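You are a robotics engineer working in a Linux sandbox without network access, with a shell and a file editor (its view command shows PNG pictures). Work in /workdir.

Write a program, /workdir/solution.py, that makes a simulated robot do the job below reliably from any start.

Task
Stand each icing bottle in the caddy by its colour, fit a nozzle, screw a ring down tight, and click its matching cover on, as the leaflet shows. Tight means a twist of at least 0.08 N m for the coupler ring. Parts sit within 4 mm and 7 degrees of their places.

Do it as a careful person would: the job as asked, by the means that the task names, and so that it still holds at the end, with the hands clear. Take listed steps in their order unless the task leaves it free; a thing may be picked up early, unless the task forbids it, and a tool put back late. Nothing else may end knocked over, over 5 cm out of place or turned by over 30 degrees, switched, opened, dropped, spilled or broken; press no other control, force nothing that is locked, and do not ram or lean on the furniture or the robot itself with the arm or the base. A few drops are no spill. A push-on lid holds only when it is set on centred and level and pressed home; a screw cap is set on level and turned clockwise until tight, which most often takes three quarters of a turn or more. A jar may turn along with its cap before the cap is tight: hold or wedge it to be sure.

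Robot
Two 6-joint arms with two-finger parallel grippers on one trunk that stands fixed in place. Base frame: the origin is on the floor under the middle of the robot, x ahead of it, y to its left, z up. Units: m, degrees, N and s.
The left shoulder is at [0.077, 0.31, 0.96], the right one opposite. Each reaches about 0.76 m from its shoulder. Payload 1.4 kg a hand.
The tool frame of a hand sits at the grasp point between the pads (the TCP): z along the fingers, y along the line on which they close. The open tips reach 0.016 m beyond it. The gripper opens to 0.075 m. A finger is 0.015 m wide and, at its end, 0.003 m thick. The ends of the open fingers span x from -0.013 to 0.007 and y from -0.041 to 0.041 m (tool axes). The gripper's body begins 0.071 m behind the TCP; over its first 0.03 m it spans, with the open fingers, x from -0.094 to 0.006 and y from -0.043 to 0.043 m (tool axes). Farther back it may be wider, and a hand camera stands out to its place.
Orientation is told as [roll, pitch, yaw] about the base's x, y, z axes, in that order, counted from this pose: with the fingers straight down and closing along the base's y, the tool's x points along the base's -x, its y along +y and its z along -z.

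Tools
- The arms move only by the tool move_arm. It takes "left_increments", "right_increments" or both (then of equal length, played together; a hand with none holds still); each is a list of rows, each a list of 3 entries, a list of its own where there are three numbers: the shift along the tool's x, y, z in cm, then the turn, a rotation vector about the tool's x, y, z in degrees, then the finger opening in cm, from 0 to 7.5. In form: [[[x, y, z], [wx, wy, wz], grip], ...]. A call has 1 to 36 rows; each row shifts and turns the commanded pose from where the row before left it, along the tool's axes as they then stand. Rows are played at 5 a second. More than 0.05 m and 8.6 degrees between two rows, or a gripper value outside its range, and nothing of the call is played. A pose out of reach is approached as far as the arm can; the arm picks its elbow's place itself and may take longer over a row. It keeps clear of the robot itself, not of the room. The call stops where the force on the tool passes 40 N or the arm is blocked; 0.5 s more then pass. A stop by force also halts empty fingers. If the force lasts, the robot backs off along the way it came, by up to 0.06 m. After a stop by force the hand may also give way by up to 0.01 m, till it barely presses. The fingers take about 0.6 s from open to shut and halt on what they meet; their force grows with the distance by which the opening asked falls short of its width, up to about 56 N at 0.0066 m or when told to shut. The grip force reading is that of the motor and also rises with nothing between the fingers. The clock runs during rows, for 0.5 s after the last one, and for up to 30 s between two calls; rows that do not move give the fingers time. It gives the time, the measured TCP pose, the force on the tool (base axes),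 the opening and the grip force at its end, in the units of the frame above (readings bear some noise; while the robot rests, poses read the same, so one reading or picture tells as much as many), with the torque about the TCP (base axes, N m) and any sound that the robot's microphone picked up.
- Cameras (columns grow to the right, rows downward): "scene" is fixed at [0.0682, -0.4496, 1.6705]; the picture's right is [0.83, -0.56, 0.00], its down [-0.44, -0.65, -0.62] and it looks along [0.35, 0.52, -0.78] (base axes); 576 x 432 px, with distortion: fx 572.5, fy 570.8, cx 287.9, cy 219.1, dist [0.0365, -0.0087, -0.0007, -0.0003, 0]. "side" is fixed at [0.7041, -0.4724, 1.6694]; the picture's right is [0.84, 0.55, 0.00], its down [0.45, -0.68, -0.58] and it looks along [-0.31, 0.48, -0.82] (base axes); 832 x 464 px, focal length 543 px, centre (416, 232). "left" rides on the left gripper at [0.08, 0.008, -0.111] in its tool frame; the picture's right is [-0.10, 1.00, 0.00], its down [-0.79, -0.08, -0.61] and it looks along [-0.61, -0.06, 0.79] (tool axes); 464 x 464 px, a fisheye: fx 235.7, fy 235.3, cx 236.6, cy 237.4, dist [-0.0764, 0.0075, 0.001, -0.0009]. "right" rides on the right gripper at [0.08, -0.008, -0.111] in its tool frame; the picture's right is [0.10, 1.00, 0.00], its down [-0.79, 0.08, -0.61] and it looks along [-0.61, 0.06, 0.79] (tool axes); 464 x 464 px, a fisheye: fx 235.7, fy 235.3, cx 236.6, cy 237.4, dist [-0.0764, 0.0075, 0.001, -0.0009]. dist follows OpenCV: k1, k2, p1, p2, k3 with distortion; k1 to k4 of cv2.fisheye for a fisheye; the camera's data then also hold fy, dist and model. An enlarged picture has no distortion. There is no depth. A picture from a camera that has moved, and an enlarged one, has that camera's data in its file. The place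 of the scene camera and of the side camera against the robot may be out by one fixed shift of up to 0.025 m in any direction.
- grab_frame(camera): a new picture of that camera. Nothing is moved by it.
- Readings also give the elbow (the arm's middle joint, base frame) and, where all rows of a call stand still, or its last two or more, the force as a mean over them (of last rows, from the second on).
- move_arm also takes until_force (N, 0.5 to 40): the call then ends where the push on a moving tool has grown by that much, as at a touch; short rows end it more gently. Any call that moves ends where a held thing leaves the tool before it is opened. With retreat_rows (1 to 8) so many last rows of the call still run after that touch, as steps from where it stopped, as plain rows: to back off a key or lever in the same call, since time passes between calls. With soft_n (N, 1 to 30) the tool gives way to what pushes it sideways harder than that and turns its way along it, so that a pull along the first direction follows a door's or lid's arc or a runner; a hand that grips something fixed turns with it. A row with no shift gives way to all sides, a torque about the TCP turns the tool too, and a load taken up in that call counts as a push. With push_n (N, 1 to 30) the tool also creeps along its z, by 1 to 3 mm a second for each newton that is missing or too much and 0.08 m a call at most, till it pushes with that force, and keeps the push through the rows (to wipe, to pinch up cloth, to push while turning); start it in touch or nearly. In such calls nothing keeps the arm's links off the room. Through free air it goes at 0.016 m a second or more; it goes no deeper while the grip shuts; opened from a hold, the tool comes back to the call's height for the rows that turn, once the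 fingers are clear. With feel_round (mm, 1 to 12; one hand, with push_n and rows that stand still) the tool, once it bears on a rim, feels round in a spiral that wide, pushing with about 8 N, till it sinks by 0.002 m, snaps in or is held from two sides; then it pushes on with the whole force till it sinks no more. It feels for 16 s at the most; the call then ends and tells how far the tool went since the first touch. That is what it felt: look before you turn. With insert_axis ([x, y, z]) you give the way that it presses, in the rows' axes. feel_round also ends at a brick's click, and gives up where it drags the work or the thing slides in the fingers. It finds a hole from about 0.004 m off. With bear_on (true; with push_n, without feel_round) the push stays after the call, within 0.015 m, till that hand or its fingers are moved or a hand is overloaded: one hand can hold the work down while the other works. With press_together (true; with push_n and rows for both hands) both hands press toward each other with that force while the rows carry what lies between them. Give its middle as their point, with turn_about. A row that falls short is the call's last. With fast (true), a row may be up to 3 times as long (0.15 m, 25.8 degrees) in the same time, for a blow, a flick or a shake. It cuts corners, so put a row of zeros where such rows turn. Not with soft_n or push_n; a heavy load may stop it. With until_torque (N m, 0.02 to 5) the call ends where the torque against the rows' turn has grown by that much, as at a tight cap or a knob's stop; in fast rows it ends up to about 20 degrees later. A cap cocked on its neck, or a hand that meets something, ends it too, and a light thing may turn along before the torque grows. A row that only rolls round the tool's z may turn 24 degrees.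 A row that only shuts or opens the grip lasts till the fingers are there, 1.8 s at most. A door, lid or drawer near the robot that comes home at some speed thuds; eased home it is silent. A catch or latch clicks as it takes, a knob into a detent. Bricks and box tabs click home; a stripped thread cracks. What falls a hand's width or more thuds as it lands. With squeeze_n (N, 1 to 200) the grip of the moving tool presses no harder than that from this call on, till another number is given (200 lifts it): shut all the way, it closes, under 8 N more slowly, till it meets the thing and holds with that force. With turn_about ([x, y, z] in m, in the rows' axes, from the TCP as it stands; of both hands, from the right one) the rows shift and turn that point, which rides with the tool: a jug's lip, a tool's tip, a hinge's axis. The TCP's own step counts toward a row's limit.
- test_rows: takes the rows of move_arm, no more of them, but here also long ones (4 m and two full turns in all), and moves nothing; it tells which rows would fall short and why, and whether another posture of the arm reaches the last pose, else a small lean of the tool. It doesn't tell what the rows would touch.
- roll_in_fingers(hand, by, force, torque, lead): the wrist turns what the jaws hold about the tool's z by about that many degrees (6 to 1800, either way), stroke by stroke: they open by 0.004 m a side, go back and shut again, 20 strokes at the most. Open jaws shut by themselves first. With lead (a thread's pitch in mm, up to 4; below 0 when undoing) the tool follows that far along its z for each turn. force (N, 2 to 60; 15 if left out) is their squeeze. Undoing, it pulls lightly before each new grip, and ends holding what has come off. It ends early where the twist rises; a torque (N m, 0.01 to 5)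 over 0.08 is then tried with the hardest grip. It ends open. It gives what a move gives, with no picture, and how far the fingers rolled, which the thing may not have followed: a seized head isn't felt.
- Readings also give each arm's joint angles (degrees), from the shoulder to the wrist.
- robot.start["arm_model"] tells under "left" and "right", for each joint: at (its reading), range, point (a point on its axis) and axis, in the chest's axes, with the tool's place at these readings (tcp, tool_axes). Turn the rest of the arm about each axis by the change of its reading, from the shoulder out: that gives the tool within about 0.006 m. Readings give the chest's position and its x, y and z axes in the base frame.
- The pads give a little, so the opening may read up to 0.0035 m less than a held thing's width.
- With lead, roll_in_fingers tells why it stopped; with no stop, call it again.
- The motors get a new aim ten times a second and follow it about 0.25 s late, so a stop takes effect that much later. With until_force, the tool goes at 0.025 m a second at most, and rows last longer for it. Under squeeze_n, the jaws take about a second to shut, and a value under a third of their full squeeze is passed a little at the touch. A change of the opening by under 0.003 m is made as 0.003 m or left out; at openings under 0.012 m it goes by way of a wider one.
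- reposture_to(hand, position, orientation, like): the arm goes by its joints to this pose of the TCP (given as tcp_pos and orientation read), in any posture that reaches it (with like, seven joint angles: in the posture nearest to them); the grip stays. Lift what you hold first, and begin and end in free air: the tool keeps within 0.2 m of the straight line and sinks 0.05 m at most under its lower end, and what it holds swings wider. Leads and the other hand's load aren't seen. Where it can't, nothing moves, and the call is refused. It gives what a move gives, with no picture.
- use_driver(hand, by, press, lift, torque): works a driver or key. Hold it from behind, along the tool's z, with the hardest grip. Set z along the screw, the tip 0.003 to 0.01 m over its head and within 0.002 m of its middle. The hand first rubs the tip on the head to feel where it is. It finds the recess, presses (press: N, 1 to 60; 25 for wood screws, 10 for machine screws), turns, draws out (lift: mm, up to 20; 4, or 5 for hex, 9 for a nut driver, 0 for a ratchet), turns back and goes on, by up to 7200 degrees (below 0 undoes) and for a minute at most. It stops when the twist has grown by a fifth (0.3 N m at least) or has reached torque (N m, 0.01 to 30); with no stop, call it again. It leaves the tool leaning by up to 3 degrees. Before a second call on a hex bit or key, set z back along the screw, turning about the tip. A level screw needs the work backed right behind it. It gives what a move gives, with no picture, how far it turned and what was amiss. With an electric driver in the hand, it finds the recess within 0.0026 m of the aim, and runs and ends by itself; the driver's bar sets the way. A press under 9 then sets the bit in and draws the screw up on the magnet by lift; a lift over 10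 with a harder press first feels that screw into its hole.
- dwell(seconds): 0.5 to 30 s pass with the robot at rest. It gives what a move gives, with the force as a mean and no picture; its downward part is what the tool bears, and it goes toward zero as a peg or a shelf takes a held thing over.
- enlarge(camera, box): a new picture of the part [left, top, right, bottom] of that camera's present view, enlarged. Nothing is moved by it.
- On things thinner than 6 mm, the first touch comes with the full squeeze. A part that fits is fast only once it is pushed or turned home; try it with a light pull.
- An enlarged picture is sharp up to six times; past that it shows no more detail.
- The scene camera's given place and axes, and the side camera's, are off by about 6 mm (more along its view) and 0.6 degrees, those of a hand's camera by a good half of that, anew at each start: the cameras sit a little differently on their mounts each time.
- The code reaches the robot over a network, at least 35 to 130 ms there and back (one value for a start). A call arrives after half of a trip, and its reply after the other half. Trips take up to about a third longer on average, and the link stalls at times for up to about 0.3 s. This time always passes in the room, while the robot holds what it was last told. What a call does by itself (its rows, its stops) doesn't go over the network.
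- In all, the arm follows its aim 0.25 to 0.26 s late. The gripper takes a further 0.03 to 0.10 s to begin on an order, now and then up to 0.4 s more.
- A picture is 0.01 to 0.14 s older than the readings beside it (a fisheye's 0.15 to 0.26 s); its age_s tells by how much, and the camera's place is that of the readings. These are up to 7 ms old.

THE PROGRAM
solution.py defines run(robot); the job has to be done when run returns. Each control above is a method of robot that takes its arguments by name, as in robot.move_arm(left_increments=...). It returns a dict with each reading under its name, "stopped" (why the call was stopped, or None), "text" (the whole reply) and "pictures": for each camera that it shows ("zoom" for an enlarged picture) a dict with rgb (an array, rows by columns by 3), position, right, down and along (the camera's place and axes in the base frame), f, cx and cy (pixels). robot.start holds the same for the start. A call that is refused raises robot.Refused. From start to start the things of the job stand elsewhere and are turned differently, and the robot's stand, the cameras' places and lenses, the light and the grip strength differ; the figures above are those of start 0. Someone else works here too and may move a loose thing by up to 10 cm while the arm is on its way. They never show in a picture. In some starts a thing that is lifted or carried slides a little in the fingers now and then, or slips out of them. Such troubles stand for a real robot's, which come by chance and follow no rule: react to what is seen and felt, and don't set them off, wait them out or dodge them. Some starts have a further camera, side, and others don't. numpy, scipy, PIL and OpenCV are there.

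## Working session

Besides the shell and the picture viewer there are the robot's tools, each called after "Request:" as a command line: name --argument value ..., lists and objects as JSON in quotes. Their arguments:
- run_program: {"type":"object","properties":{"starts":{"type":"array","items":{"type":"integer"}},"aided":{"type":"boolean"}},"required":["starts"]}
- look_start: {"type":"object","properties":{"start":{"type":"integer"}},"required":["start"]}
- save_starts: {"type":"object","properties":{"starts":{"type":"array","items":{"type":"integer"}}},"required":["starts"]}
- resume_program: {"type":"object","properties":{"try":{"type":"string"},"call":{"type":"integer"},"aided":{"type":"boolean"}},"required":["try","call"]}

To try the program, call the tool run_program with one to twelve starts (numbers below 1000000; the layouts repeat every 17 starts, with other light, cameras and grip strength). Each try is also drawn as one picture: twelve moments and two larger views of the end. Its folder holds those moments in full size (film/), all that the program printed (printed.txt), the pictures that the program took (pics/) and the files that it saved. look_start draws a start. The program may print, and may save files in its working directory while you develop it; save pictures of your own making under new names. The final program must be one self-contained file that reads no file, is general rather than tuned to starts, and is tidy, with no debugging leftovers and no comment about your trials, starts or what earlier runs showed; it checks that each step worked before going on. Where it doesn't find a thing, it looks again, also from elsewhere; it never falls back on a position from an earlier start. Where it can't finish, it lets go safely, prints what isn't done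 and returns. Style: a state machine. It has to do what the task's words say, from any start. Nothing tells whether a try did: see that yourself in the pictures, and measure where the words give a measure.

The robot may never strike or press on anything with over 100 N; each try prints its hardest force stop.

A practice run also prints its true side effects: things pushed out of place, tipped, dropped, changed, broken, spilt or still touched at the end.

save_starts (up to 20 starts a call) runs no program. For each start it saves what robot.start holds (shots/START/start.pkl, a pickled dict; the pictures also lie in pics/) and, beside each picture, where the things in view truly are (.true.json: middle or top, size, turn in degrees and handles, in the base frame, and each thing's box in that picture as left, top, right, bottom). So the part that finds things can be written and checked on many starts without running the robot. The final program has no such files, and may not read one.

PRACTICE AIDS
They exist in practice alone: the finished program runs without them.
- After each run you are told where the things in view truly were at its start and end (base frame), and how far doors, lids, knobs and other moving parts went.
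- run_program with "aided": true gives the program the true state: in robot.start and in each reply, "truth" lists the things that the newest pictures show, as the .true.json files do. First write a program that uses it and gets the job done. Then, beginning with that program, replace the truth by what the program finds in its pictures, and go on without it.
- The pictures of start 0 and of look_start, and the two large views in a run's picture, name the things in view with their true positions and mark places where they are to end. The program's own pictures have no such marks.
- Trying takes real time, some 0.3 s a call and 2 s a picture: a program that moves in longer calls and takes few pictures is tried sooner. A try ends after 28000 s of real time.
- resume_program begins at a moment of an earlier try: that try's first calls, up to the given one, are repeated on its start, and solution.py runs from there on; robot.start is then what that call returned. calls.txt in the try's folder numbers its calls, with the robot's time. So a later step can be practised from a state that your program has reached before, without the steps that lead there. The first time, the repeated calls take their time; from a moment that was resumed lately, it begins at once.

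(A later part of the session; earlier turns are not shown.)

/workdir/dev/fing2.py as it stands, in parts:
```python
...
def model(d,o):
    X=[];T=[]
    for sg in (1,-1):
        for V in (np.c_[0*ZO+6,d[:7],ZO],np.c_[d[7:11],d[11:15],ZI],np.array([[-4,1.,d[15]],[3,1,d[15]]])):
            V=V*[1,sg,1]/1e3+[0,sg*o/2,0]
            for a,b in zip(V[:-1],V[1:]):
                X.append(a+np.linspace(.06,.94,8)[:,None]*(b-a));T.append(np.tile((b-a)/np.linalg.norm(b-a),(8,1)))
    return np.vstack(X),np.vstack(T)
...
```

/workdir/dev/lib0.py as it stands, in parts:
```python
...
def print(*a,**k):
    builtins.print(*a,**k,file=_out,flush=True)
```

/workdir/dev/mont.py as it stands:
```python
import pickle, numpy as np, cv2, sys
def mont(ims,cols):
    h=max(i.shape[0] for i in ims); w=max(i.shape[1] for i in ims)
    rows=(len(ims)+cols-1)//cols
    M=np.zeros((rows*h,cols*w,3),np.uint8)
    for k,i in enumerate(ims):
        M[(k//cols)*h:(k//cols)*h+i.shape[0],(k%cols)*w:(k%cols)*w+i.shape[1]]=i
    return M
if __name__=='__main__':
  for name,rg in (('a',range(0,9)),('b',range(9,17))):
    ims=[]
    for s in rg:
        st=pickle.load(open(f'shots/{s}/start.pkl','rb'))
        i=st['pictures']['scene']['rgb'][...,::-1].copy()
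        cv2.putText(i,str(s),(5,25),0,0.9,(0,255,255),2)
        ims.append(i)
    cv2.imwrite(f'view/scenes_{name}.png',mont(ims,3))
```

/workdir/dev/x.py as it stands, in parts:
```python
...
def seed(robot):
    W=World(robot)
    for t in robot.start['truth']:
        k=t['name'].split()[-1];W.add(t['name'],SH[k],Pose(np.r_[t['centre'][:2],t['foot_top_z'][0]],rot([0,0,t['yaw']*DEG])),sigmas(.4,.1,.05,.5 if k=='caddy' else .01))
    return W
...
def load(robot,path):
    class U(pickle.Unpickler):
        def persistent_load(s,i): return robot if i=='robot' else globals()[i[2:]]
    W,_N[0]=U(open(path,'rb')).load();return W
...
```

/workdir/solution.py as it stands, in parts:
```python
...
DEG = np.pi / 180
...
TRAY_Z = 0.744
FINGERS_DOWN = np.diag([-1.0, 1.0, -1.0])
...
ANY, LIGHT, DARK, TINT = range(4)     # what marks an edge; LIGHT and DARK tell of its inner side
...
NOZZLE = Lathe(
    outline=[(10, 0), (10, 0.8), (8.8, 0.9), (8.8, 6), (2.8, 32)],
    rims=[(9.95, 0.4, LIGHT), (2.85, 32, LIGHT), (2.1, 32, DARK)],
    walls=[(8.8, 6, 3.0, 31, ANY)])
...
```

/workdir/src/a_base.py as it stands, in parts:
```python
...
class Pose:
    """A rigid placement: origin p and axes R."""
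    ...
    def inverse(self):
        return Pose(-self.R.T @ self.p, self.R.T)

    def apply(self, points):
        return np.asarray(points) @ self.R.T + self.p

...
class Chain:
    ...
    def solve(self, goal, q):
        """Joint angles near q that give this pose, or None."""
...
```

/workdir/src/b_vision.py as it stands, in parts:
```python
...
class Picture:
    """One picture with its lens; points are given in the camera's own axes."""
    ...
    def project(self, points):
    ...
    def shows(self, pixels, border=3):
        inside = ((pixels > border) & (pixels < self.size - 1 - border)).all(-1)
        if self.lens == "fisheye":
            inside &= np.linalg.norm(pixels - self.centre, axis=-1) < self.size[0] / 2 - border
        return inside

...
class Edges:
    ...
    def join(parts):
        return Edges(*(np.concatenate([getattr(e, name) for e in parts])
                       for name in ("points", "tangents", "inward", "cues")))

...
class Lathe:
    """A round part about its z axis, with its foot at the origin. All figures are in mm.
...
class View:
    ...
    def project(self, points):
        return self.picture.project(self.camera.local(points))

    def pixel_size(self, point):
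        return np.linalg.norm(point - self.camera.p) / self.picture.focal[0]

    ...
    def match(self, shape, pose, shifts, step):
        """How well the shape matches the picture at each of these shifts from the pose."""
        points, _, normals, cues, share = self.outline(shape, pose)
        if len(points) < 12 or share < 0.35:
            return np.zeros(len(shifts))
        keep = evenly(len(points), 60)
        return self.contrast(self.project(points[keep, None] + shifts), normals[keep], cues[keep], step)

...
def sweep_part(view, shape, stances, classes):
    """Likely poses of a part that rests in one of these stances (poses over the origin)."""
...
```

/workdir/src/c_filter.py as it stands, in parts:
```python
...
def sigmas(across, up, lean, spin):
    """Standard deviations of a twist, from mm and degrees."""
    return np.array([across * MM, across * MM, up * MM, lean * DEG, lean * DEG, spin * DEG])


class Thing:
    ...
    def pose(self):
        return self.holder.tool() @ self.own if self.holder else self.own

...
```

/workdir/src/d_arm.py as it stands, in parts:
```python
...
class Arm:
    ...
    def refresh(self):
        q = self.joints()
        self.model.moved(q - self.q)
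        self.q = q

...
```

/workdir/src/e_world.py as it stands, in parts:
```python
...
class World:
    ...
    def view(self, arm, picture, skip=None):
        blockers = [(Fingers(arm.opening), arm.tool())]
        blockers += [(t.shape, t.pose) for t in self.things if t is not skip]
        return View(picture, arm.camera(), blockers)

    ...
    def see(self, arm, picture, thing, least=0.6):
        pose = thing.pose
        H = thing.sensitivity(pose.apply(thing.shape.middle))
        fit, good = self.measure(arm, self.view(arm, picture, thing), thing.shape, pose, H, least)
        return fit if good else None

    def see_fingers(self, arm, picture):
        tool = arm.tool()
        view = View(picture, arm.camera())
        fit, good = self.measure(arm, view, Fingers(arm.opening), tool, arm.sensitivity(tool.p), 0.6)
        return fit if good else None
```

```bash
cd /workdir; for f in dev/build.py dev/debug.py dev/x.py dev/l.sh dev/m.py dev/o1.py dev/o2.py dev/p3.py dev/p2.py; do echo "#### $f"; cat $f; done; ls runs | tail -20
```

```text
#### dev/build.py
#!/usr/bin/env python3
# build.py [extra files...]: src/*.py + extras -> solution.py
import glob,sys,os
os.chdir('/workdir')
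s=''.join(open(f).read() for f in sorted(glob.glob('src/*.py'))+sys.argv[1:])
compile(s,'solution.py','exec');open('solution.py','w').write(s);print(len(s.splitlines()),'lines')
#### dev/debug.py


# ---- development hooks
import builtins, pickle, time, os
np.set_printoptions(precision=4, suppress=True, linewidth=200)
_LOG = open(os.environ.get('LOGTO', 'log.txt'), 'a')
_N = [0]
def log(*a): builtins.print(*a, file=_LOG, flush=True)
def mm(v): return (np.asarray(v) * 1e3).round(1).tolist()
def dg(v): return (np.asarray(v) / DEG).round(1).tolist()
_call = Link.call
def _logged(self, control, **k):
    r = _call(self, control, **k); _N[0] += 1
    if control in ('grab_frame', 'enlarge'):
        self.last_pic = _N[0]; return r
    for a in self.arms:
        if a.side + '_increments' in k or k.get('hand') == a.side:
            t = a.tool(); extra = [l for l in r['text'].split('\n') if not l.startswith(('left_', 'right_', 'clock', 'chest', 'left joints', 'right joints'))]
            log(f"#{_N[0]} t{r['clock']} {a.side[0]} n{len(k.get(a.side + '_increments', []))}", {x: y for x, y in k.items() if 'increments' not in x} or '', mm(t.p), 'F', r[a.side + '_force'], 'T', r[a.side + '_wrist_torque'], 'o', round(a.opening * 1e3, 1), r[a.side + '_gripper_force'], r['stopped'] or '', extra or '')
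    return r
Link.call = _logged
_measure = World.measure
def _name(shape): return next((n for n, v in globals().items() if v is shape and n.isupper()), type(shape).__name__)
def _measured(self, arm, view, shape, pose, H, least):
    fit, good = _measure(self, arm, view, shape, pose, H, least)
    pic = view.picture
    if not hasattr(pic, 'draw'): pic.draw = (255 * (pic.rgb[..., ::-1] / 255.) ** .7).astype(np.uint8).copy(); pic.n = _N[0]
    if fit is not None:
        log(f"   see#{pic.n} {_name(shape)} q{fit.quality:.2f} sh{fit.share:.2f} n{fit.count} d", mm(fit.twist[:3]), dg(fit.twist[3:]), 'at', mm(fit.pose.p), 'lean', dg(angle_between(fit.pose.axis, UP)), '' if good else 'REJECT')
        for u in view.outline(shape, fit.pose, 5)[1]:
            x, y = np.round(u).astype(int); pic.draw[y, x] = (0, 255, 0) if good else (0, 0, 255)
    else: log(f"   see#{pic.n} {_name(shape)} hidden")
    os.makedirs('dbg', exist_ok=True); cv2.imwrite(f'dbg/{pic.n:04d}.jpg', pic.draw, [1, 92])
    return fit, good
World.measure = _measured
#### dev/x.py

SH={'caddy':CADDY,'bottle':BOTTLE,'nozzle':NOZZLE,'ring':RING,'cover':COVER}
PINCH=np.array([-1,0,12])*MM
def seed(robot):
    W=World(robot)
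    for t in robot.start['truth']:
        k=t['name'].split()[-1];W.add(t['name'],SH[k],Pose(np.r_[t['centre'][:2],t['foot_top_z'][0]],rot([0,0,t['yaw']*DEG])),sigmas(.4,.1,.05,.5 if k=='caddy' else .01))
    return W
class _P(pickle.Pickler):
    def persistent_id(s,o):
        if isinstance(o,type) and globals().get(o.__name__) is o: return 'g:'+o.__name__
        if isinstance(o,(Lathe,Caddy)): return 'g:'+_name(o)
        if type(o).__name__=='Robot': return 'robot'
def save(W,name):
    with open(f'{name}.ck','wb') as f: _P(f).dump((W,_N[0]))
    log('CHECKPOINT',name,_N[0])
def load(robot,path):
    class U(pickle.Unpickler):
        def persistent_load(s,i): return robot if i=='robot' else globals()[i[2:]]
    W,_N[0]=U(open(path,'rb')).load();return W
def named(W,*words): return [t for t in W.things if all(w in t.name for w in words)]
def hand(point,yaw,tilt):
    R=attitude(yaw,tilt);return Pose(point-R@PINCH,R)
def wide(W,a):
    p=a.photograph()
    if not any(t.holder is a for t in W.things): W.see_fingers(a,p)
    for t in W.things:
        if t.shape is not NOZZLE and np.linalg.norm(t.pose.p-a.camera().p)<.3: W.see(a,p,t)
def close(W,a,*things,radius=.03):
    c=np.mean([t.pose.apply(t.shape.middle) for t in things],0);p=a.photograph(c,radius)
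    return [W.see(a,p,t,.45) for t in things]
def truth(W,a,*words,near=None):
    r=W.link.call('grab_frame',camera=a.side)
    for t in r.get('truth',[]):
        if any(w in t['name'] for w in words) and (near is None or np.linalg.norm(np.array(t['centre'][:2])-near[:2])<.03): log('   TRUTH',t)
def pick(W,a,t,h,yaw,tilt,opening,squeeze,lift):
    a.grip=opening
    g=lambda dz:hand(t.pose.p+UP*(h+dz),yaw,tilt)
    top=t.shape.height-h+.02
    a.go(g(top+.04));a.go(g(top),rest=1);close(W,a,t,radius=t.shape.span+.015);a.settle(g(top))
    a.go(g(.004),step=.012);a.settle(g(0));close(W,a,t,radius=t.shape.span+.01);a.settle(g(0))
    a.set_grip(0,rest=4,squeeze_n=squeeze)
    t.put(t.pose,sigmas(1.5,1.5,2,2),a)
    a.go(a.tool().shifted(UP*lift),step=.012,rest=1);close(W,a,t,radius=t.shape.span+.01)
    log('held',mm(t.own.p),dg(rotvec(t.own.R)))
def carry(a,t,foot,yaw):
    """tool pose that stands t upright at foot"""
    tool=a.tool();tool=tool.turned(rotvec(turn_onto(t.pose.axis,UP)),tool.p)
    now=heading(tool.R[:,1])-np.pi/2
    tool=tool.turned([0,0,wrap(yaw-now)],tool.p)
    return tool.shifted(foot-(tool@t.own).p)
def tr(W,b,cam='scene'):
    r=W.link.call('grab_frame',camera=cam);o={}
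    for t in r.get('truth',[]):
        if np.linalg.norm(np.array(t['centre'][:2])-b[:2])<.025 or 'caddy' in t['name']: o[t['name'].split()[-1]]=t
    s=' | '.join(f"{k} {[round(v*1e3) for v in t['centre'][:2]]} z{round(t['foot_top_z'][0]*1e3)} y{t['yaw']:.0f} t{t['tilt']}" for k,t in o.items())
    rel=(o['bottle']['yaw']-o['ring']['yaw'])%360 if 'ring' in o and 'bottle' in o else None
    log('   T',s,'REL',rel)
#### dev/l.sh
#!/bin/bash
d=$(ls -d /workdir/runs/* | tail -1); echo $d; cat $d/log.txt | sed "s/, /,/g; s/'//g" | cut -c1-${W:-230}
#### dev/m.py
#!/usr/bin/env python3
# m.py cols scale files...  -> view/m.png
import sys,cv2,os
sys.path.insert(0,os.path.dirname(__file__))
from mont import mont
cols=int(sys.argv[1]);sc=float(sys.argv[2]);ims=[]
for f in sys.argv[3:]:
    i=cv2.imread(f)
    if sc!=1: i=cv2.resize(i,None,fx=sc,fy=sc,interpolation=cv2.INTER_AREA if sc<1 else cv2.INTER_CUBIC)
    if os.environ.get('G'): i=(255*(i/255.)**float(os.environ['G'])).astype('uint8')
    cv2.putText(i,os.path.basename(f)[:-4],(3,14),0,0.5,(0,255,255),1);ims.append(i)
cv2.imwrite('/workdir/view/m.png',mont(ims,cols))
#### dev/o1.py
import os,sys,glob,pickle
os.environ['LOGTO']='/dev/null'
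os.makedirs('/tmp/o',exist_ok=True)
src=''.join(open(f).read() for f in sorted(glob.glob('/workdir/src/*.py'))+['/workdir/dev/x.py']);exec(src)
sys.path.insert(0,'/workdir/dev');from mont import mont
np.set_printoptions(precision=3,suppress=True,linewidth=200)
class Fake: pass
def pretend(W,a,p):
    read=p.given@a.model.mount.inverse();q=a.chain.solve(read,a.q);st=dict(W.link.state);k=a.side+'_'
    st[k+'tcp_pos']=read.p;st[k+'orientation']=Rotation.from_matrix(read.R@FINGERS_DOWN).as_euler('xyz',degrees=True);st[k+'joint angles']=np.insert(q/DEG,2,0)
    W.link.state=st;a.refresh()
ims=[];out={}
for s in (0,2,5,6,9,13):
    rec=pickle.load(open(f'/workdir/runs/016_start{s}/rec.pkl','rb'))
    T={}
    for c,side,r in rec:
        for t in r.get('truth',[]): T[t['name'],tuple(t['centre'])]=t
    f=Fake();f.start=dict(rec[0][2],truth=list(T.values()));W=seed(f);views=[]
    for c,side,r in rec[1:]:
        a=getattr(W,side);p=Picture(r['pictures']['zoom' if c=='enlarge' else side]);pretend(W,a,p)
        if p.lens: W.see_fingers(a,p)
        q=[W.see(a,p,t) for t in W.things if t.shape is not NOZZLE]
        views.append((side,p,a.camera(),a.tool()))
    out[s]=(views,[(t.name,t.pose) for t in W.things])
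    top=[]
    for side,p,cam,tool in (views[1],views[2],views[5]):
        X,Y=np.meshgrid(np.arange(.9,.12,-.003),np.arange(.65,-.5,-.003),indexing='ij');P=np.stack([X,Y,0*X+TABLE_Z],-1)
        top.append(p.sample(p.project(cam.local(P))))
    im=np.ascontiguousarray(top[1].clip(0,255).astype(np.uint8)[...,::-1]);c=W.things[0].pose.p if 'caddy' in W.things[0].name else named(W,'caddy')[0].pose.p
    for dx in np.arange(0,.21,.05):
        for dy in np.arange(-.25,.26,.05): cv2.circle(im,(int((.65-c[1]-dy)/.003),int((.9-c[0]-dx)/.003)),1,(0,0,255),-1)
    ims.append(cv2.resize(im,None,fx=1.35,fy=1.35))
    def hsv(v): return np.round(cv2.cvtColor(np.float32([[v]])/255,cv2.COLOR_RGB2HSV)[0,0]*[1,100,100]).astype(int).tolist()
    for side,p,cam,tool in (views[2],views[6]):
        o={}
        for t in W.things:
            if t.shape is CADDY:
                for k,x in enumerate(CADDY.HOLES): o['tag%d'%k]=t.pose.apply([x,-.031,.028])
                o['cad']=t.pose.apply([0,.02,.028])
            elif (t.shape is BOTTLE)==(side=='left'):
                d=unit((cam.p-t.pose.p)*[1,1,0]);o[t.name[:4]]=t.pose.p+d*t.shape.radius*(.7 if t.shape is NOZZLE else 1)+UP*t.shape.height*.45
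        o['wood']=c+[-.08,-.1,0]
        if side=='right': o['tray']=named(W,'ring')[1].pose.p+[0,-.028,0]
        print(s,side,' '.join(f"{k}{hsv(p.sample(p.project(cam.local(v[None])))[0])}" for k,v in o.items()).replace(', ',','))
cv2.imwrite('/workdir/view/m.png',mont(ims,3))
ch=W.right.chain;tool,pts,ax=ch.forward(W.right.q);print(tool.local(pts),ax@tool.R,ch.points[:2],ch.low/DEG,ch.high/DEG)
#### dev/o2.py
import os,sys,glob,pickle,time
src=''.join(open(f).read() for f in sorted(glob.glob('/workdir/src/[ab]*.py')));exec(src)
sys.path.insert(0,'/workdir/dev');from mont import mont
np.set_printoptions(precision=3,suppress=True,linewidth=200)
def sg(a,u,l,s): return np.diag(np.array([a*MM,a*MM,u*MM,l*DEG,l*DEG,s*DEG])**2)
ims=[]
for s in (0,2,5,6,9,13):
    rec=pickle.load(open(f'/workdir/runs/016_start{s}/rec.pkl','rb'))
    for i in (2,3,6,8):
        c,side,r=rec[i];p=Picture(r['pictures']['zoom' if c=='enlarge' else side]);v=View(p,p.given);draw=p.rgb[...,::-1].copy();o=f'{s}:{i}'
        def show(sh,poses,spread):
            global o
            o+=f' | {sh.name}';best=None
            for q in poses:
                f=v.fit(sh,q,spread)
                if f is None: continue
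                col=v.colour_of(sh,f.pose) if isinstance(sh,Lathe) else ''
                if f.quality>.5:o+=f' {f.quality:.2f}{"pygbWwo"[col] if col not in("",None) else ""}'
                if f.quality>.68:
                    best=best or f.pose
                    for u in v.outline(sh,f.pose,2)[1]: draw[int(round(u[1])),int(round(u[0]))]={'bottle':(0,255,0),'ring':(0,0,255),'cover':(255,255,255)}.get(sh.name,(0,255,255))
            o+=f' ({time.time()-t0:.1f}s)';return best
        if p.lens:
            t0=time.time();cad=show(CADDY,sweep_caddy(v),sg(4,10,3,3))
            if cad: t0=time.time();show(LEAFLET,sweep_leaflet(v,Pose(np.r_[cad.p[:2],TABLE_Z])),sg(6,5,2,2))
        for sh,cl in((BOTTLE,range(4)),(RING,[PALE]),(COVER,range(4)),(NOZZLE,[PALE,WOOD,BLUE,OTHER])):
            if (sh is BOTTLE) and not p.lens or sh is NOZZLE and p.lens: continue
            t0=time.time();show(sh,sweep_part(v,sh,[Pose([0,0,TRAY_Z])],list(cl)),sg(2,8,2,.01))
        print(o)
        if s in(0,6,13): ims.append(cv2.resize(draw[::-1,::-1],None,fx=.85,fy=.85,interpolation=cv2.INTER_AREA))
cv2.imwrite('/workdir/view/m.png',mont(ims,4))
#### dev/p3.py
def run(robot):
    W=World(robot);L,R=W.left,W.right;rec=[('start',None,robot.start)]
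    def shot(a,*k):
        call=W.link.call
        def keep(c,**kw):
            r=call(c,**kw);rec.append((c,a.side,r));return r
        W.link.call=keep;a.photograph(*k);del W.link.call
    small=np.mean([t['centre'] for t in robot.start['truth'] if 'bottle' not in t['name']] or [[.45,-.2,.75]],0)
    for p,y,t in(([.30,.36,.96],5,22),([.29,.15,.95],-15,22),([.40,.22,.97],-5,30),([.27,.45,.96],0,5)):
        L.go(hand(p,y*DEG,t*DEG),rest=1,step=.045,turn=8*DEG)
        if t>5: shot(L)
    for p,y,t in(([.31,-.26,.95],5,22),([.28,-.11,.95],25,22),([.40,-.16,.96],10,30)):
        R.go(hand(p,y*DEG,t*DEG),rest=1,step=.045,turn=8*DEG);shot(R)
        if y!=25:
            tt=[t['centre'] for t in rec[-1][2]['truth'] if 'ring' in t['name']]
            shot(R,np.mean(tt,0) if tt else small,.12)
    pickle.dump(rec,open('rec.pkl','wb'))
#### dev/p2.py
def run(robot):
    W=load(robot,'/workdir/runs/009_start1/ring_on.ck');L,R=W.left,W.right
    W.link.state=robot.start;R.refresh();R.command=R.read;R.grip=.04
    c=np.array([.4175,-.013,0])
    b=named(W,'blue','bottle')[0];n=named(W,'piping')[2];r=named(W,'ring')[2]
    for t,z in((b,.748),(n,.832),(r,.822)): t.put(Pose(c+UP*z),sigmas(.5,.2,.3,.01))
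    R.go(hand(c+UP*.845,60*DEG,8*DEG),hand(c+UP*.885,50*DEG,20*DEG),step=.012)
    R.go(hand([.32,-.2,.86],20*DEG,14*DEG));R.command=R.read
    shots=[]
    def test(p):
        tw=R.command.twist_to(p);Rm=R.command.R
        return W.link.robot.test_rows(right_increments=[[(Rm.T@tw[:3]*100).tolist(),(Rm.T@tw[3:]/DEG).tolist(),4]])
    r_=test(hand([.293,-.211,.755],20*DEG,25*DEG));log('TEST',{k:v for k,v in r_.items() if k!='truth'})
    r_=test(hand([.393,-.211,.755],20*DEG,25*DEG));log('TEST',{k:v for k,v in r_.items() if k!='truth'})
    for az,z,dy in((0,.755,0),(30,.755,0),(-20,.755,0),(0,.755,50),(0,.79,0),(0,.88,0)):
        for d in (.15,.19,.23,.27,.31,.35):
            o=''
            for tl in(-20,-10,0,10,20,30,40):
                p=hand(np.array([.06,-.3,z])+d*flat(az*DEG),(az+dy)*DEG,tl*DEG);t=test(p)['text']
                m=R.chain.margin(R.chain.solve(p,R.q))
                o+=('B' if 'body' in t else 'x' if 'short by' in t else '.')+('!' if m<0 else ' ')
            log('MAP',az,z,dy,d,o)
    def snap(a,name,p,rad):
        pic=a.photograph(np.array(p),rad);shots.append((name,pic.rgb,pic.focal,pic.centre,a.camera().p,a.camera().R))
        pickle.dump(shots,open('shots.pkl','wb'));return pic
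    cv=W.add('blue cover',COVER,Pose([.299,-.210,.744]),sigmas(1,.2,.1,.01))
    pick(W,R,cv,.012,20*DEG,14*DEG,.035,25,.15)
    L.go(hand([.40,.33,.90],10*DEG,30*DEG),hand([.31,.33,.88],-85*DEG,40*DEG),hand([.31,.32,.835],-85*DEG,58*DEG),rest=1) if 0 else None
    L.go(hand([.40,.13,.90],-60*DEG,40*DEG),hand([.405,.06,.83],-75*DEG,60*DEG),rest=1);wide(W,L)
    snap(L,'stack',c+UP*.835,.04);snap(L,'body',c+UP*.80,.06)
    L.go(hand([.385,.11,.83],-75*DEG,60*DEG),rest=1)
    y=35*DEG;at=lambda z:carry(R,cv,c+UP*z,y)
    R.go(at(.885),rest=1);wide(W,R);close(W,R,cv,r,radius=.05);R.settle(at(.875));close(W,R,cv,r,radius=.04);R.settle(at(.872))
    save(W,'cover_held');snap(L,'over',c+UP*.86,.04)
    for z in (.864,.858,.854,.851,.848,.845,.842,.839,.836,.833,.83,.827,.824):
        R.go(at(z),step=.003,rest=2);log('   foot',mm(cv.pose.p),W.link.state.get('sound'),W.link.state['text'][-150:].replace('\n','|') if 'click' in W.link.state['text'] else '')
        if z in(.851,.845,.839): snap(L,f'z{z}',c+UP*.85,.04)
        if 'click' in W.link.state['text'] or R.value('force')[2]>32: break
    snap(L,'pressed',c+UP*.85,.04);
    R.command=R.read;R.play([],rest=2);R.set_grip(.035,rest=2);R.go(R.tool().shifted(UP*.05),step=.012,rest=1);tr(W,c)
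    snap(L,'done',c+UP*.845,.04);snap(R,'doneR',c+UP*.845,.04)
    save(W,'covered')
002_start0
003_start1
004_start1
005_start1
006_start1
007_start1
008_start1
009_start1
010_start1
011_start1
012_start1
013_start1
014_start1
015_start1
016_start0
016_start13
016_start2
016_start5
016_start6
016_start9
```

View /workdir/view/m.png

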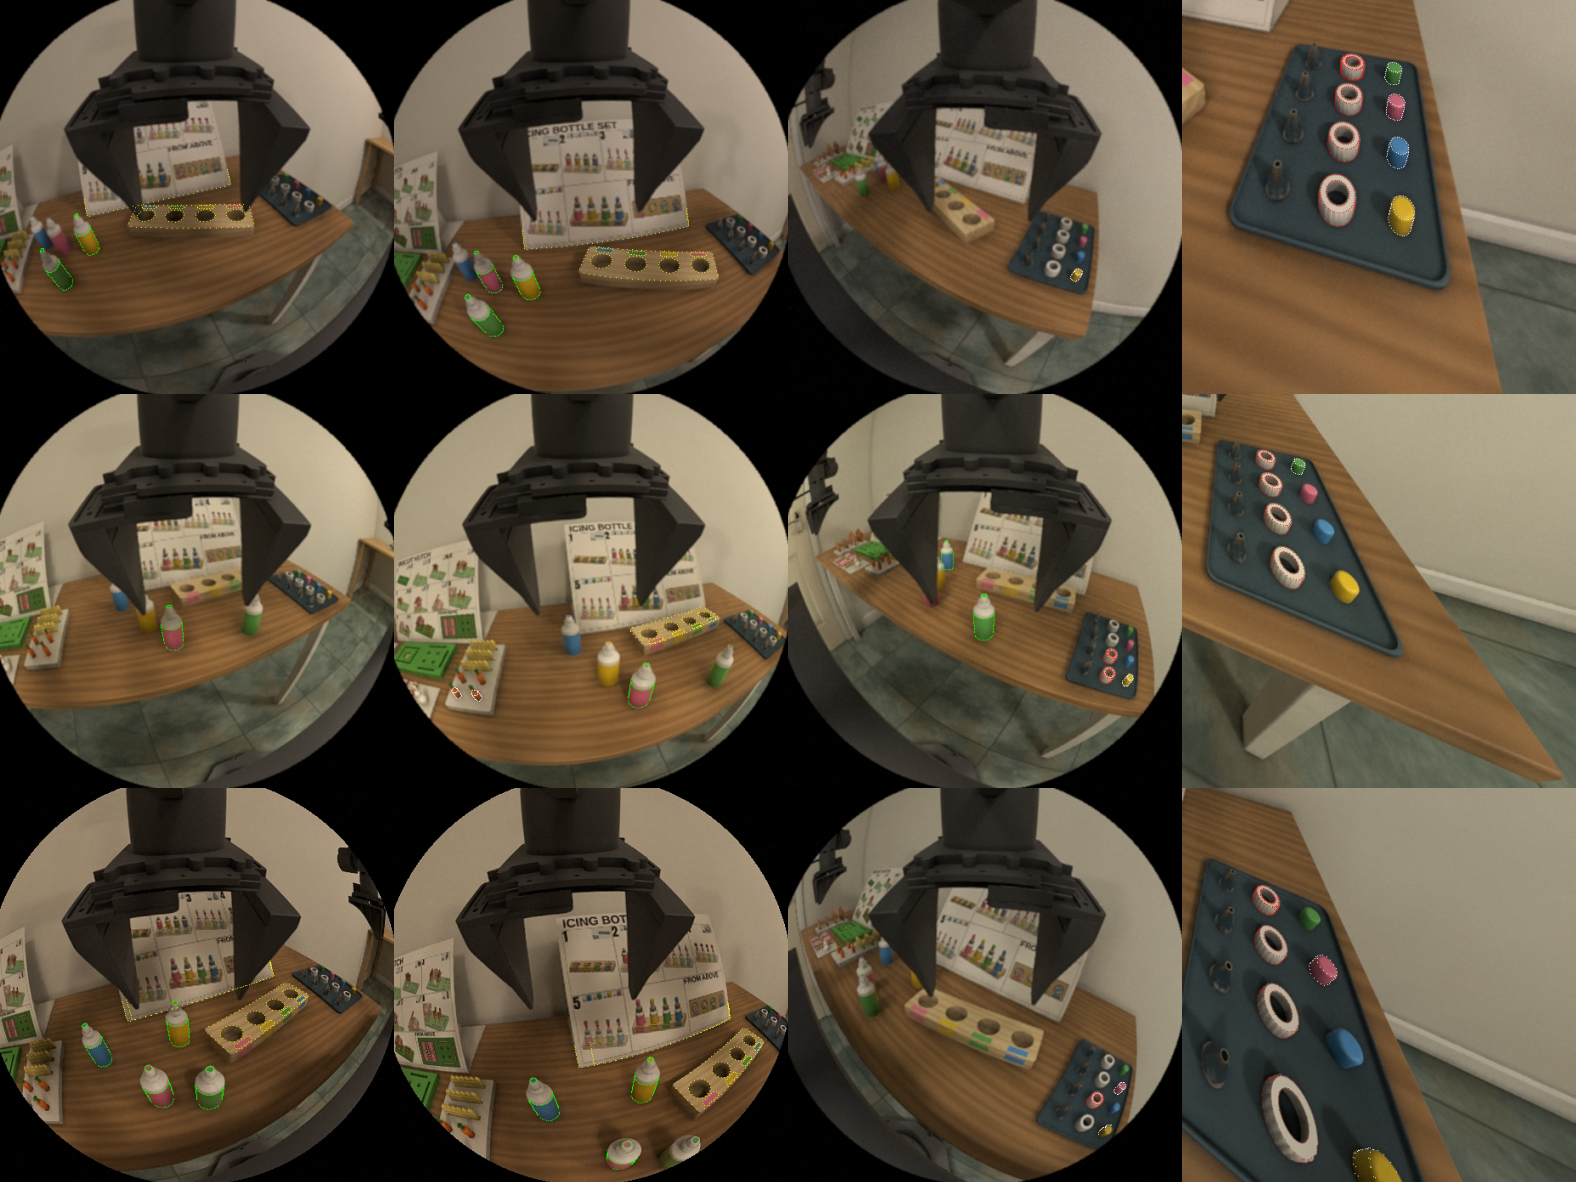

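View /workdir/start0/pics/000_scene.png

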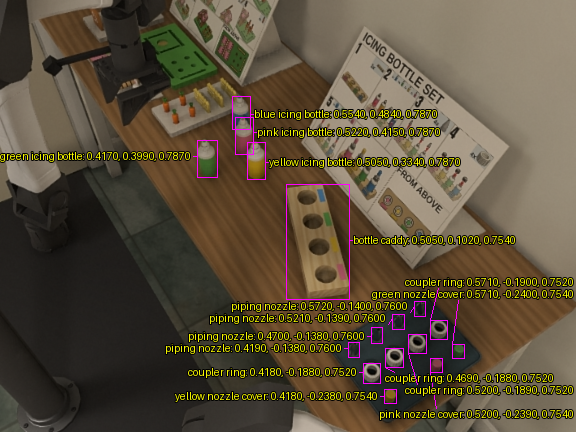

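```bash
cd /workdir; cat > dev/o3.py <<'E'
import os,sys,glob,pickle,time
os.environ['LOGTO']='/dev/null'
src=''.join(open(f).read() for f in sorted(glob.glob('/workdir/src/*.py'))+['/workdir/dev/x.py']);exec(src)
sys.path.insert(0,'/workdir/dev');from mont import mont
np.set_printoptions(precision=3,suppress=True,linewidth=200)
class Fake: pass
def pretend(W,a,p):
    read=p.given@a.model.mount.inverse();q=a.chain.solve(read,a.q);st=dict(W.link.state);k=a.side+'_'
    st[k+'tcp_pos']=read.p;st[k+'orientation']=Rotation.from_matrix(read.R@FINGERS_DOWN).as_euler('xyz',degrees=True);st[k+'joint angles']=np.insert(q/DEG,2,0)
    W.link.state=st;a.refresh()
ims=[]
for s in (0,2,5,6,9,13):
    rec=pickle.load(open(f'/workdir/runs/016_start{s}/rec.pkl','rb'))
    T={}
    for c,side,r in rec:
        for t in r.get('truth',[]): T[t['name'],tuple(t['centre'])]=t
    f=Fake();f.start=dict(rec[0][2],truth=list(T.values()));W=seed(f)
    for i,(c,side,r) in enumerate(rec):
        if i==0: continue
        a=getattr(W,side);p=Picture(r['pictures']['zoom' if c=='enlarge' else side]);pretend(W,a,p)
        if p.lens: W.see_fingers(a,p)
        q=[W.see(a,p,t) for t in W.things if t.shape is not NOZZLE]
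        if i in(5,8):
            o=''
            for t in sorted([t for t in W.things if t.shape is NOZZLE],key=lambda t:t.pose.p[0]):
                v=W.view(a,p,t);u=v.project(t.pose.apply(NOZZLE.middle)[None])[0]
                if not p.shows(u,20): continue
                fit=v.fit(NOZZLE,t.pose,np.diag(sigmas(1,1,.5,.01)**2));o+=f' {fit.quality:.2f}/{v.match(NOZZLE,t.pose,np.zeros((1,3)),1)[0]:.2f}' if fit else ' -'
                h=.028/v.pixel_size(t.pose.p)*1.1;k=128/(2*h)
                M=np.array([[-k,0,64+k*u[0]],[0,-k,64+k*u[1]]]);im=cv2.warpAffine(p.rgb[...,::-1].copy(),M,(128,128),flags=cv2.INTER_CUBIC)
                ims.append(np.clip(im*3.,0,255).astype(np.uint8))
            print(s,i,p.size,round(v.pixel_size(t.pose.p)*1e3,2),o)
cv2.imwrite('/workdir/view/m.png',mont(ims,12))
E
python3 dev/o3.py
```

```text
0 5 [464 464] 0.72  0.60/0.47 0.60/0.51 0.65/0.50 0.58/0.51
0 8 [464 464] 1.19  0.50/0.46 0.55/0.47 0.74/0.44 0.66/0.43
2 5 [464 464] 0.67  0.67/0.55 0.79/0.00 0.62/0.00 0.60/0.00
2 8 [464 464] 0.84  0.60/0.56 0.63/0.56 0.74/0.51 0.68/0.57
5 5 [464 464] 0.83  0.63/0.55 0.64/0.53 0.68/0.54 -
5 8 [464 464] 1.22  0.53/0.51 0.59/0.45 0.59/0.45 0.66/0.44
6 5 [464 464] 0.75  0.61/0.55 0.66/0.49 0.65/0.50 0.66/0.54
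6 8 [464 464] 1.81  0.58/0.51 0.61/0.41 0.65/0.39 0.60/0.38
9 5 [464 464] 0.81  0.73/0.57 0.74/0.53 0.68/0.55 0.69/0.54
9 8 [464 464] 3.52  0.57/0.32 0.51/0.28 0.31/0.21 0.39/0.34
13 5 [464 464] 1.05  0.55/0.52 0.65/0.50 0.69/0.47 0.70/0.51
13 8 [464 464] 1.53  0.67/0.53 0.59/0.53 0.60/0.49 0.60/0.43
```

View /workdir/view/m.png

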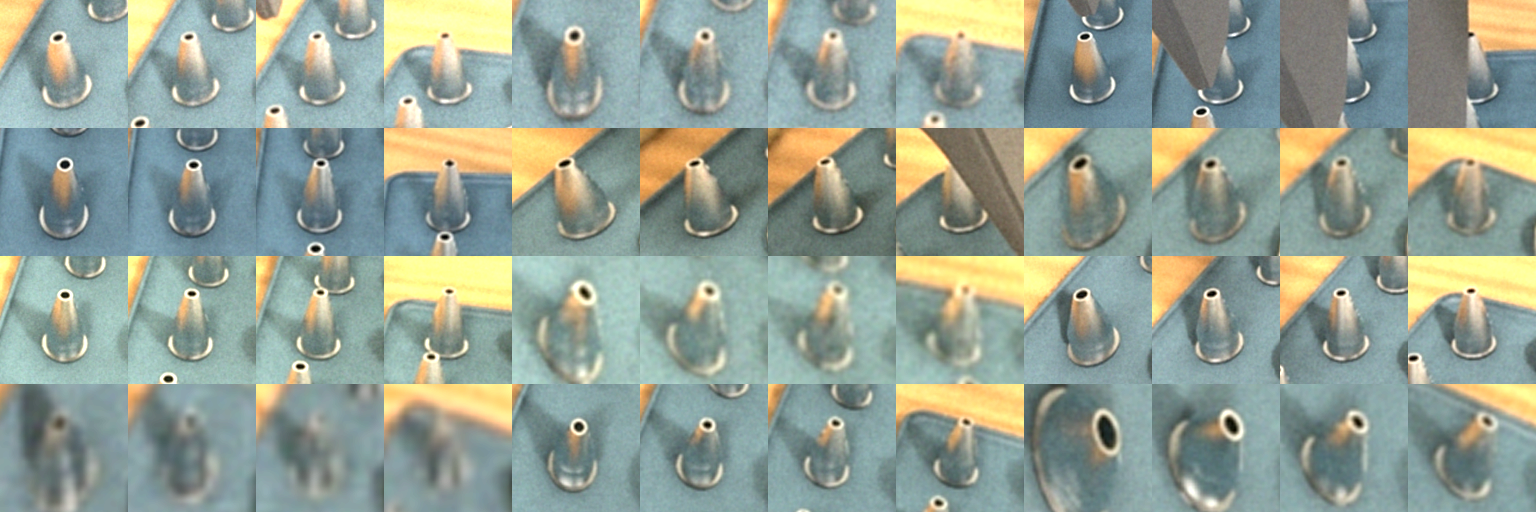

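```bash
cd /workdir; cat > dev/o3.py <<'E'
import os,sys,glob,pickle,time
os.environ['LOGTO']='/dev/null'
src=''.join(open(f).read() for f in sorted(glob.glob('/workdir/src/*.py'))+['/workdir/dev/x.py']);exec(src)
np.set_printoptions(precision=3,suppress=True,linewidth=200)
class Fake: pass
def pretend(W,a,p):
    read=p.given@a.model.mount.inverse();q=a.chain.solve(read,a.q);st=dict(W.link.state);k=a.side+'_'
    st[k+'tcp_pos']=read.p;st[k+'orientation']=Rotation.from_matrix(read.R@FINGERS_DOWN).as_euler('xyz',degrees=True);st[k+'joint angles']=np.insert(q/DEG,2,0)
    W.link.state=st;a.refresh()
ol=[(10, 0), (10, 1), (8.5, 1.1), (8.5, 11.5), (2.9, 32)]
V={'old':NOZZLE,
 'a':Lathe('n',ol,[(10,1,ANY),(8.55,1.2,DARK),(2.9,32,ANY),(2.1,32,DARK)],[(8.2,13,3.1,31,ANY)],14),
 'b':Lathe('n',ol,[(10,1,LIGHT),(8.55,1.2,DARK),(2.9,32,LIGHT),(2.1,32,DARK)],[(7.2,16.3,3.1,31,ANY)],14),
 'c':Lathe('n',ol,[(10,1,ANY),(8.55,1.2,DARK),(2.9,32,LIGHT),(2.1,32,DARK)],[(7.2,16.3,3.1,31,ANY)],14)}
R={k:([],[],[],[]) for k in V}
for s in (0,2,5,6,9,13):
    rec=pickle.load(open(f'/workdir/runs/016_start{s}/rec.pkl','rb'))
    T={}
    for c,side,r in rec:
        for t in r.get('truth',[]): T[t['name'],tuple(t['centre'])]=t
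    f=Fake();f.start=dict(rec[0][2],truth=list(T.values()));W=seed(f)
    for i,(c,side,r) in enumerate(rec):
        if i==0: continue
        a=getattr(W,side);p=Picture(r['pictures']['zoom' if c=='enlarge' else side]);pretend(W,a,p)
        if p.lens: W.see_fingers(a,p)
        q=[W.see(a,p,t) for t in W.things if t.shape is not NOZZLE]
        if i in(5,8):
            noz=[t for t in W.things if t.shape is NOZZLE]
            v=W.view(a,p);v.blockers=[b for b in v.blockers if b[0] is not NOZZLE]
            if v.pixel_size(noz[0].pose.p)>.0013: continue
            for k,sh in V.items():
                for q in sweep_part(v,sh,[Pose([0,0,TRAY_Z])],range(7)):
                    fit=v.fit(sh,q,np.diag(sigmas(1.5,1,1,.01)**2))
                    if fit is None: continue
                    d=min(np.linalg.norm((t.pose.p-fit.pose.p)[:2]) for t in noz);m=v.match(sh,fit.pose,np.zeros((1,3)),1)[0]
                    if d<.004: R[k][0].append(fit.quality);R[k][2].append(m)
                    elif min(np.linalg.norm((t.pose.p-fit.pose.p)[:2]) for t in W.things)>.022: R[k][1].append(fit.quality);R[k][3].append(m)
for k,(a,b,c,d) in R.items():
    print(k,len(a),'true q',np.percentile(a,[0,10,50,100]),'false',len(b),np.percentile(b,[50,90,97,100]),'| match',np.percentile(c,[0,10,50,100]),np.percentile(d,[50,90,97,100]))
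E
time python3 dev/o3.py; cat start0/pics/000_left.json | head -c 700; python3 - <<'E'
import pickle
s=pickle.load(open('/workdir/runs/016_start0/rec.pkl','rb'))
print(s[0][2]['arm_model']['left']['range'], s[0][2]['arm_model']['right']['range'], s[0][2]['arm_model']['right']['axis'],s[0][2]['arm_model']['right']['at'])
print({k:v for k,v in s[5][2]['pictures']['zoom'].items() if k!='rgb'}); print(s[5][2].keys())
E
```

```text
old 34 true q [0.5   0.567 0.639 0.768] false 36 [0.358 0.5   0.509 0.583] | match [0.    0.461 0.523 0.576] [0.405 0.463 0.489 0.498]
a 35 true q [0.483 0.54  0.671 0.917] false 39 [0.356 0.487 0.512 0.528] | match [0.    0.423 0.52  0.614] [0.366 0.44  0.485 0.491]
b 36 true q [0.45  0.5   0.652 1.   ] false 31 [0.222 0.325 0.36  0.42 ] | match [0.    0.31  0.451 0.586] [0.245 0.268 0.273 0.277]
c 36 true q [0.41  0.441 0.651 1.   ] false 26 [0.276 0.387 0.435 0.44 ] | match [0.    0.335 0.454 0.589] [0.257 0.282 0.286 0.292]
{"position": [0.1895, 0.4564, 1.0725], "right": [0.0903, 0.9959, 0.0051], "down": [0.7916, -0.0748, 0.6065], "along": [0.6043, -0.0508, -0.7951], "f": 235.7, "cx": 236.6, "cy": 237.4, "fy": 235.3, "dist": [-0.0764, 0.0075, 0.001, -0.0009], "model": "fisheye", "age_s": 0.2}[[-148.0, 173.0], [-88.0, 118.0], [0.0, 0.0], [2.0, 175.0], [-88.0, 88.0], [2.0, 178.0], [-118.0, 118.0]] [[-148.0, 173.0], [-88.0, 118.0], [0.0, 0.0], [2.0, 175.0], [-88.0, 88.0], [2.0, 178.0], [-118.0, 118.0]] [[0.0, 0.0, 1.0], [0.5983, 0.8013, 0.0], [0.0, 0.0, 0.0], [0.5983, 0.8013, 0.0], [0.5983, 0.8013, 0.0], [-0.8013, 0.5983, -0.0007], [-0.0032, -0.0055, -1.0]] [-36.75, 4.88, 0.0, 103.13, 71.95, 90.36, -36.5]
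{'position': array([ 0.19  , -0.2781,  1.0339]), 'right': array([-0.1813,  0.9828, -0.0355]), 'down': array([0.4931, 0.122 , 0.8614]), 'along': array([ 0.8509,  0.1388, -0.5068]), 'f': 698.6, 'cx': 146.5, 'cy': 401.8, 'age_s': 0.212}
dict_keys(['stopped', 'text', '2.96 times; it has an f, cx and cy of its own', 'truth', 'pictures'])
real	0m48.236s
user	1m0.110s
sys	0m0.482s
```

```bash
cd /workdir; grep -h TEST runs/015_start1/log.txt | cut -c1-900; grep -v see runs/015_start1/log.txt | grep '^#' | tail -32 | sed "s/, /,/g; s/'//g" | cut -c1-170; ls shots | tr '\n' ' '; python3 dev/m.py 1 0.62 view/scenes_a.png
```

```text
TEST {'stopped': None, 'text': "right hand would fall short: row 1 (row 1: the arm would meet the robot's body; short by 0.022 m and 3.0 degrees; no clear posture reaches the last pose from here; it does with the tool turned by [-5.0, 14.0, 0.0] degrees about the base axes)", 'right hand would fall short': "row 1 (row 1: the arm would meet the robot's body; short by 0.022 m and 3.0 degrees; no clear posture reaches the last pose from here; it does with the tool turned by [-5.0, 14.0, 0.0] degrees about the base axes)", 'pictures': {}}
TEST {'stopped': None, 'text': 'every row is in reach', 'every row is in reach': '', 'pictures': {}}
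#146 t514.5 r n1  [294.8,-211.6,767.6] F [-2.9,1.0,1.2] T [-0.03,0.04,-0.08] o 34.8 0.0  
#147 t516.9 r n4 {squeeze_n: 25} [294.8,-211.4,767.6] F [0.3,-0.2,-0.3] T [0.01,-0.04,0.01] o 16.3 20.7  
#148 t520.4 r n14  [297.0,-212.1,913.9] F [0.5,-0.5,-2.6] T [0.09,-0.04,0.03] o 16.3 21.0  
#150 t523.7 l n12  [403.8,72.7,834.9] F [0.9,0.4,2.6] T [0.04,0.06,0.03] o 59.6 0.0  
#154 t525.4 l n3  [382.1,120.2,832.4] F [3.5,-0.4,-2.8] T [0.01,0.0,0.04] o 59.6 0.1  
#155 t527.8 r n9  [418.8,-16.1,906.2] F [-3.6,-1.7,-0.5] T [0.03,0.02,-0.02] o 16.3 21.2  
#158 t529.1 r n1  [413.4,-16.1,899.0] F [4.9,3.6,0.8] T [0.03,0.05,0.01] o 16.3 20.1  
#159 t529.9 r n1  [414.7,-16.2,898.6] F [5.7,4.9,0.3] T [-0.06,0.01,0.0] o 16.3 20.9  
#160 t530.7 r n1  [414.1,-16.1,899.2] F [6.7,4.6,-0.4] T [-0.06,0.03,-0.01] o 16.3 20.7  
#161 t531.5 r n1  [414.5,-16.0,899.6] F [7.8,6.3,0.7] T [-0.03,0.05,0.02] o 16.3 20.2  
#162 t532.4 r n1  [413.6,-15.6,899.1] F [5.7,3.6,1.2] T [-0.06,0.02,-0.01] o 16.3 21.0  
#164 t533.4 r n1  [414.1,-14.0,898.7] F [-6.4,-6.7,-0.9] T [0.02,-0.04,0.08] o 16.3 20.9  
#165 t534.3 r n1  [414.3,-15.1,897.7] F [3.3,2.0,1.6] T [-0.02,0.05,0.0] o 16.3 20.5  
#166 t535.1 r n1  [414.4,-15.6,896.5] F [-2.2,-2.1,0.3] T [0.0,0.0,0.0] o 16.3 20.3  
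#167 t536.0 r n1  [414.4,-16.1,896.1] F [-0.8,-0.4,1.5] T [-0.03,0.0,-0.04] o 16.3 21.3  
#168 t536.8 r n1  [414.5,-15.6,895.5] F [-4.3,-3.6,-0.1] T [0.0,-0.03,-0.02] o 16.3 20.7  
#170 t538.8 r n6  [416.9,-14.9,887.2] F [1.5,0.8,1.1] T [-0.02,0.03,0.05] o 16.3 20.8  
#171 t540.2 r n4  [416.7,-15.8,880.9] F [-1.5,0.3,2.0] T [0.0,0.04,0.03] o 16.3 20.8  
#172 t541.6 r n4  [416.5,-16.2,876.4] F [-0.2,-0.4,2.0] T [0.03,0.05,0.07] o 16.3 21.3  
#173 t542.9 r n3  [416.2,-16.0,874.5] F [5.6,3.6,5.8] T [0.03,0.04,0.01] o 16.3 21.4  
#175 t544.2 r n3  [417.0,-16.2,874.1] F [4.3,4.8,9.0] T [0.02,0.03,-0.01] o 16.3 20.4  
#176 t545.5 r n3  [417.0,-15.8,873.5] F [1.3,0.6,11.5] T [0.0,-0.01,0.0] o 16.3 20.9  
#178 t546.8 r n3  [416.6,-15.8,872.1] F [0.3,0.7,13.9] T [0.07,-0.04,0.02] o 16.3 20.3  [heard: snap]
#179 t548.0 r n3  [417.6,-15.5,871.2] F [-4.4,-3.0,15.0] T [0.08,-0.07,0.01] o 16.3 20.7  
#181 t549.4 r n3  [418.1,-14.6,869.0] F [0.4,0.0,19.6] T [0.12,-0.04,0.0] o 16.3 20.6  
#182 t550.7 r n3  [418.5,-14.4,867.5] F [-0.2,0.5,21.8] T [0.11,-0.07,0.03] o 16.3 20.5  
#183 t551.9 r n3  [419.0,-14.3,866.5] F [-1.8,-0.6,24.5] T [0.16,-0.09,0.01] o 16.3 21.0  
#184 t553.1 r n3  [419.4,-14.8,864.9] F [-4.0,-2.5,27.2] T [0.11,-0.1,-0.02] o 16.3 20.8  
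#185 t554.4 r n3  [419.3,-15.6,861.8] F [-2.8,-0.8,26.8] T [0.16,-0.13,-0.03] o 16.3 21.2  
#187 t555.5 r n2  [419.5,-15.5,861.8] F [-1.9,-1.2,28.0] T [0.11,-0.09,-0.05] o 16.3 21.3  
#188 t556.8 r n2  [416.6,-17.6,846.8] F [-1.0,-0.9,1.8] T [-0.08,0.04,0.0] o 35.2 0.1  
#189 t558.2 r n4  [416.0,-18.3,880.2] F [-3.0,-2.4,-1.8] T [0.04,-0.02,0.02] o 35.2 0.1  
0 1 10 11 12 13 14 15 16 2 3 4 5 6 7 8 9 
```

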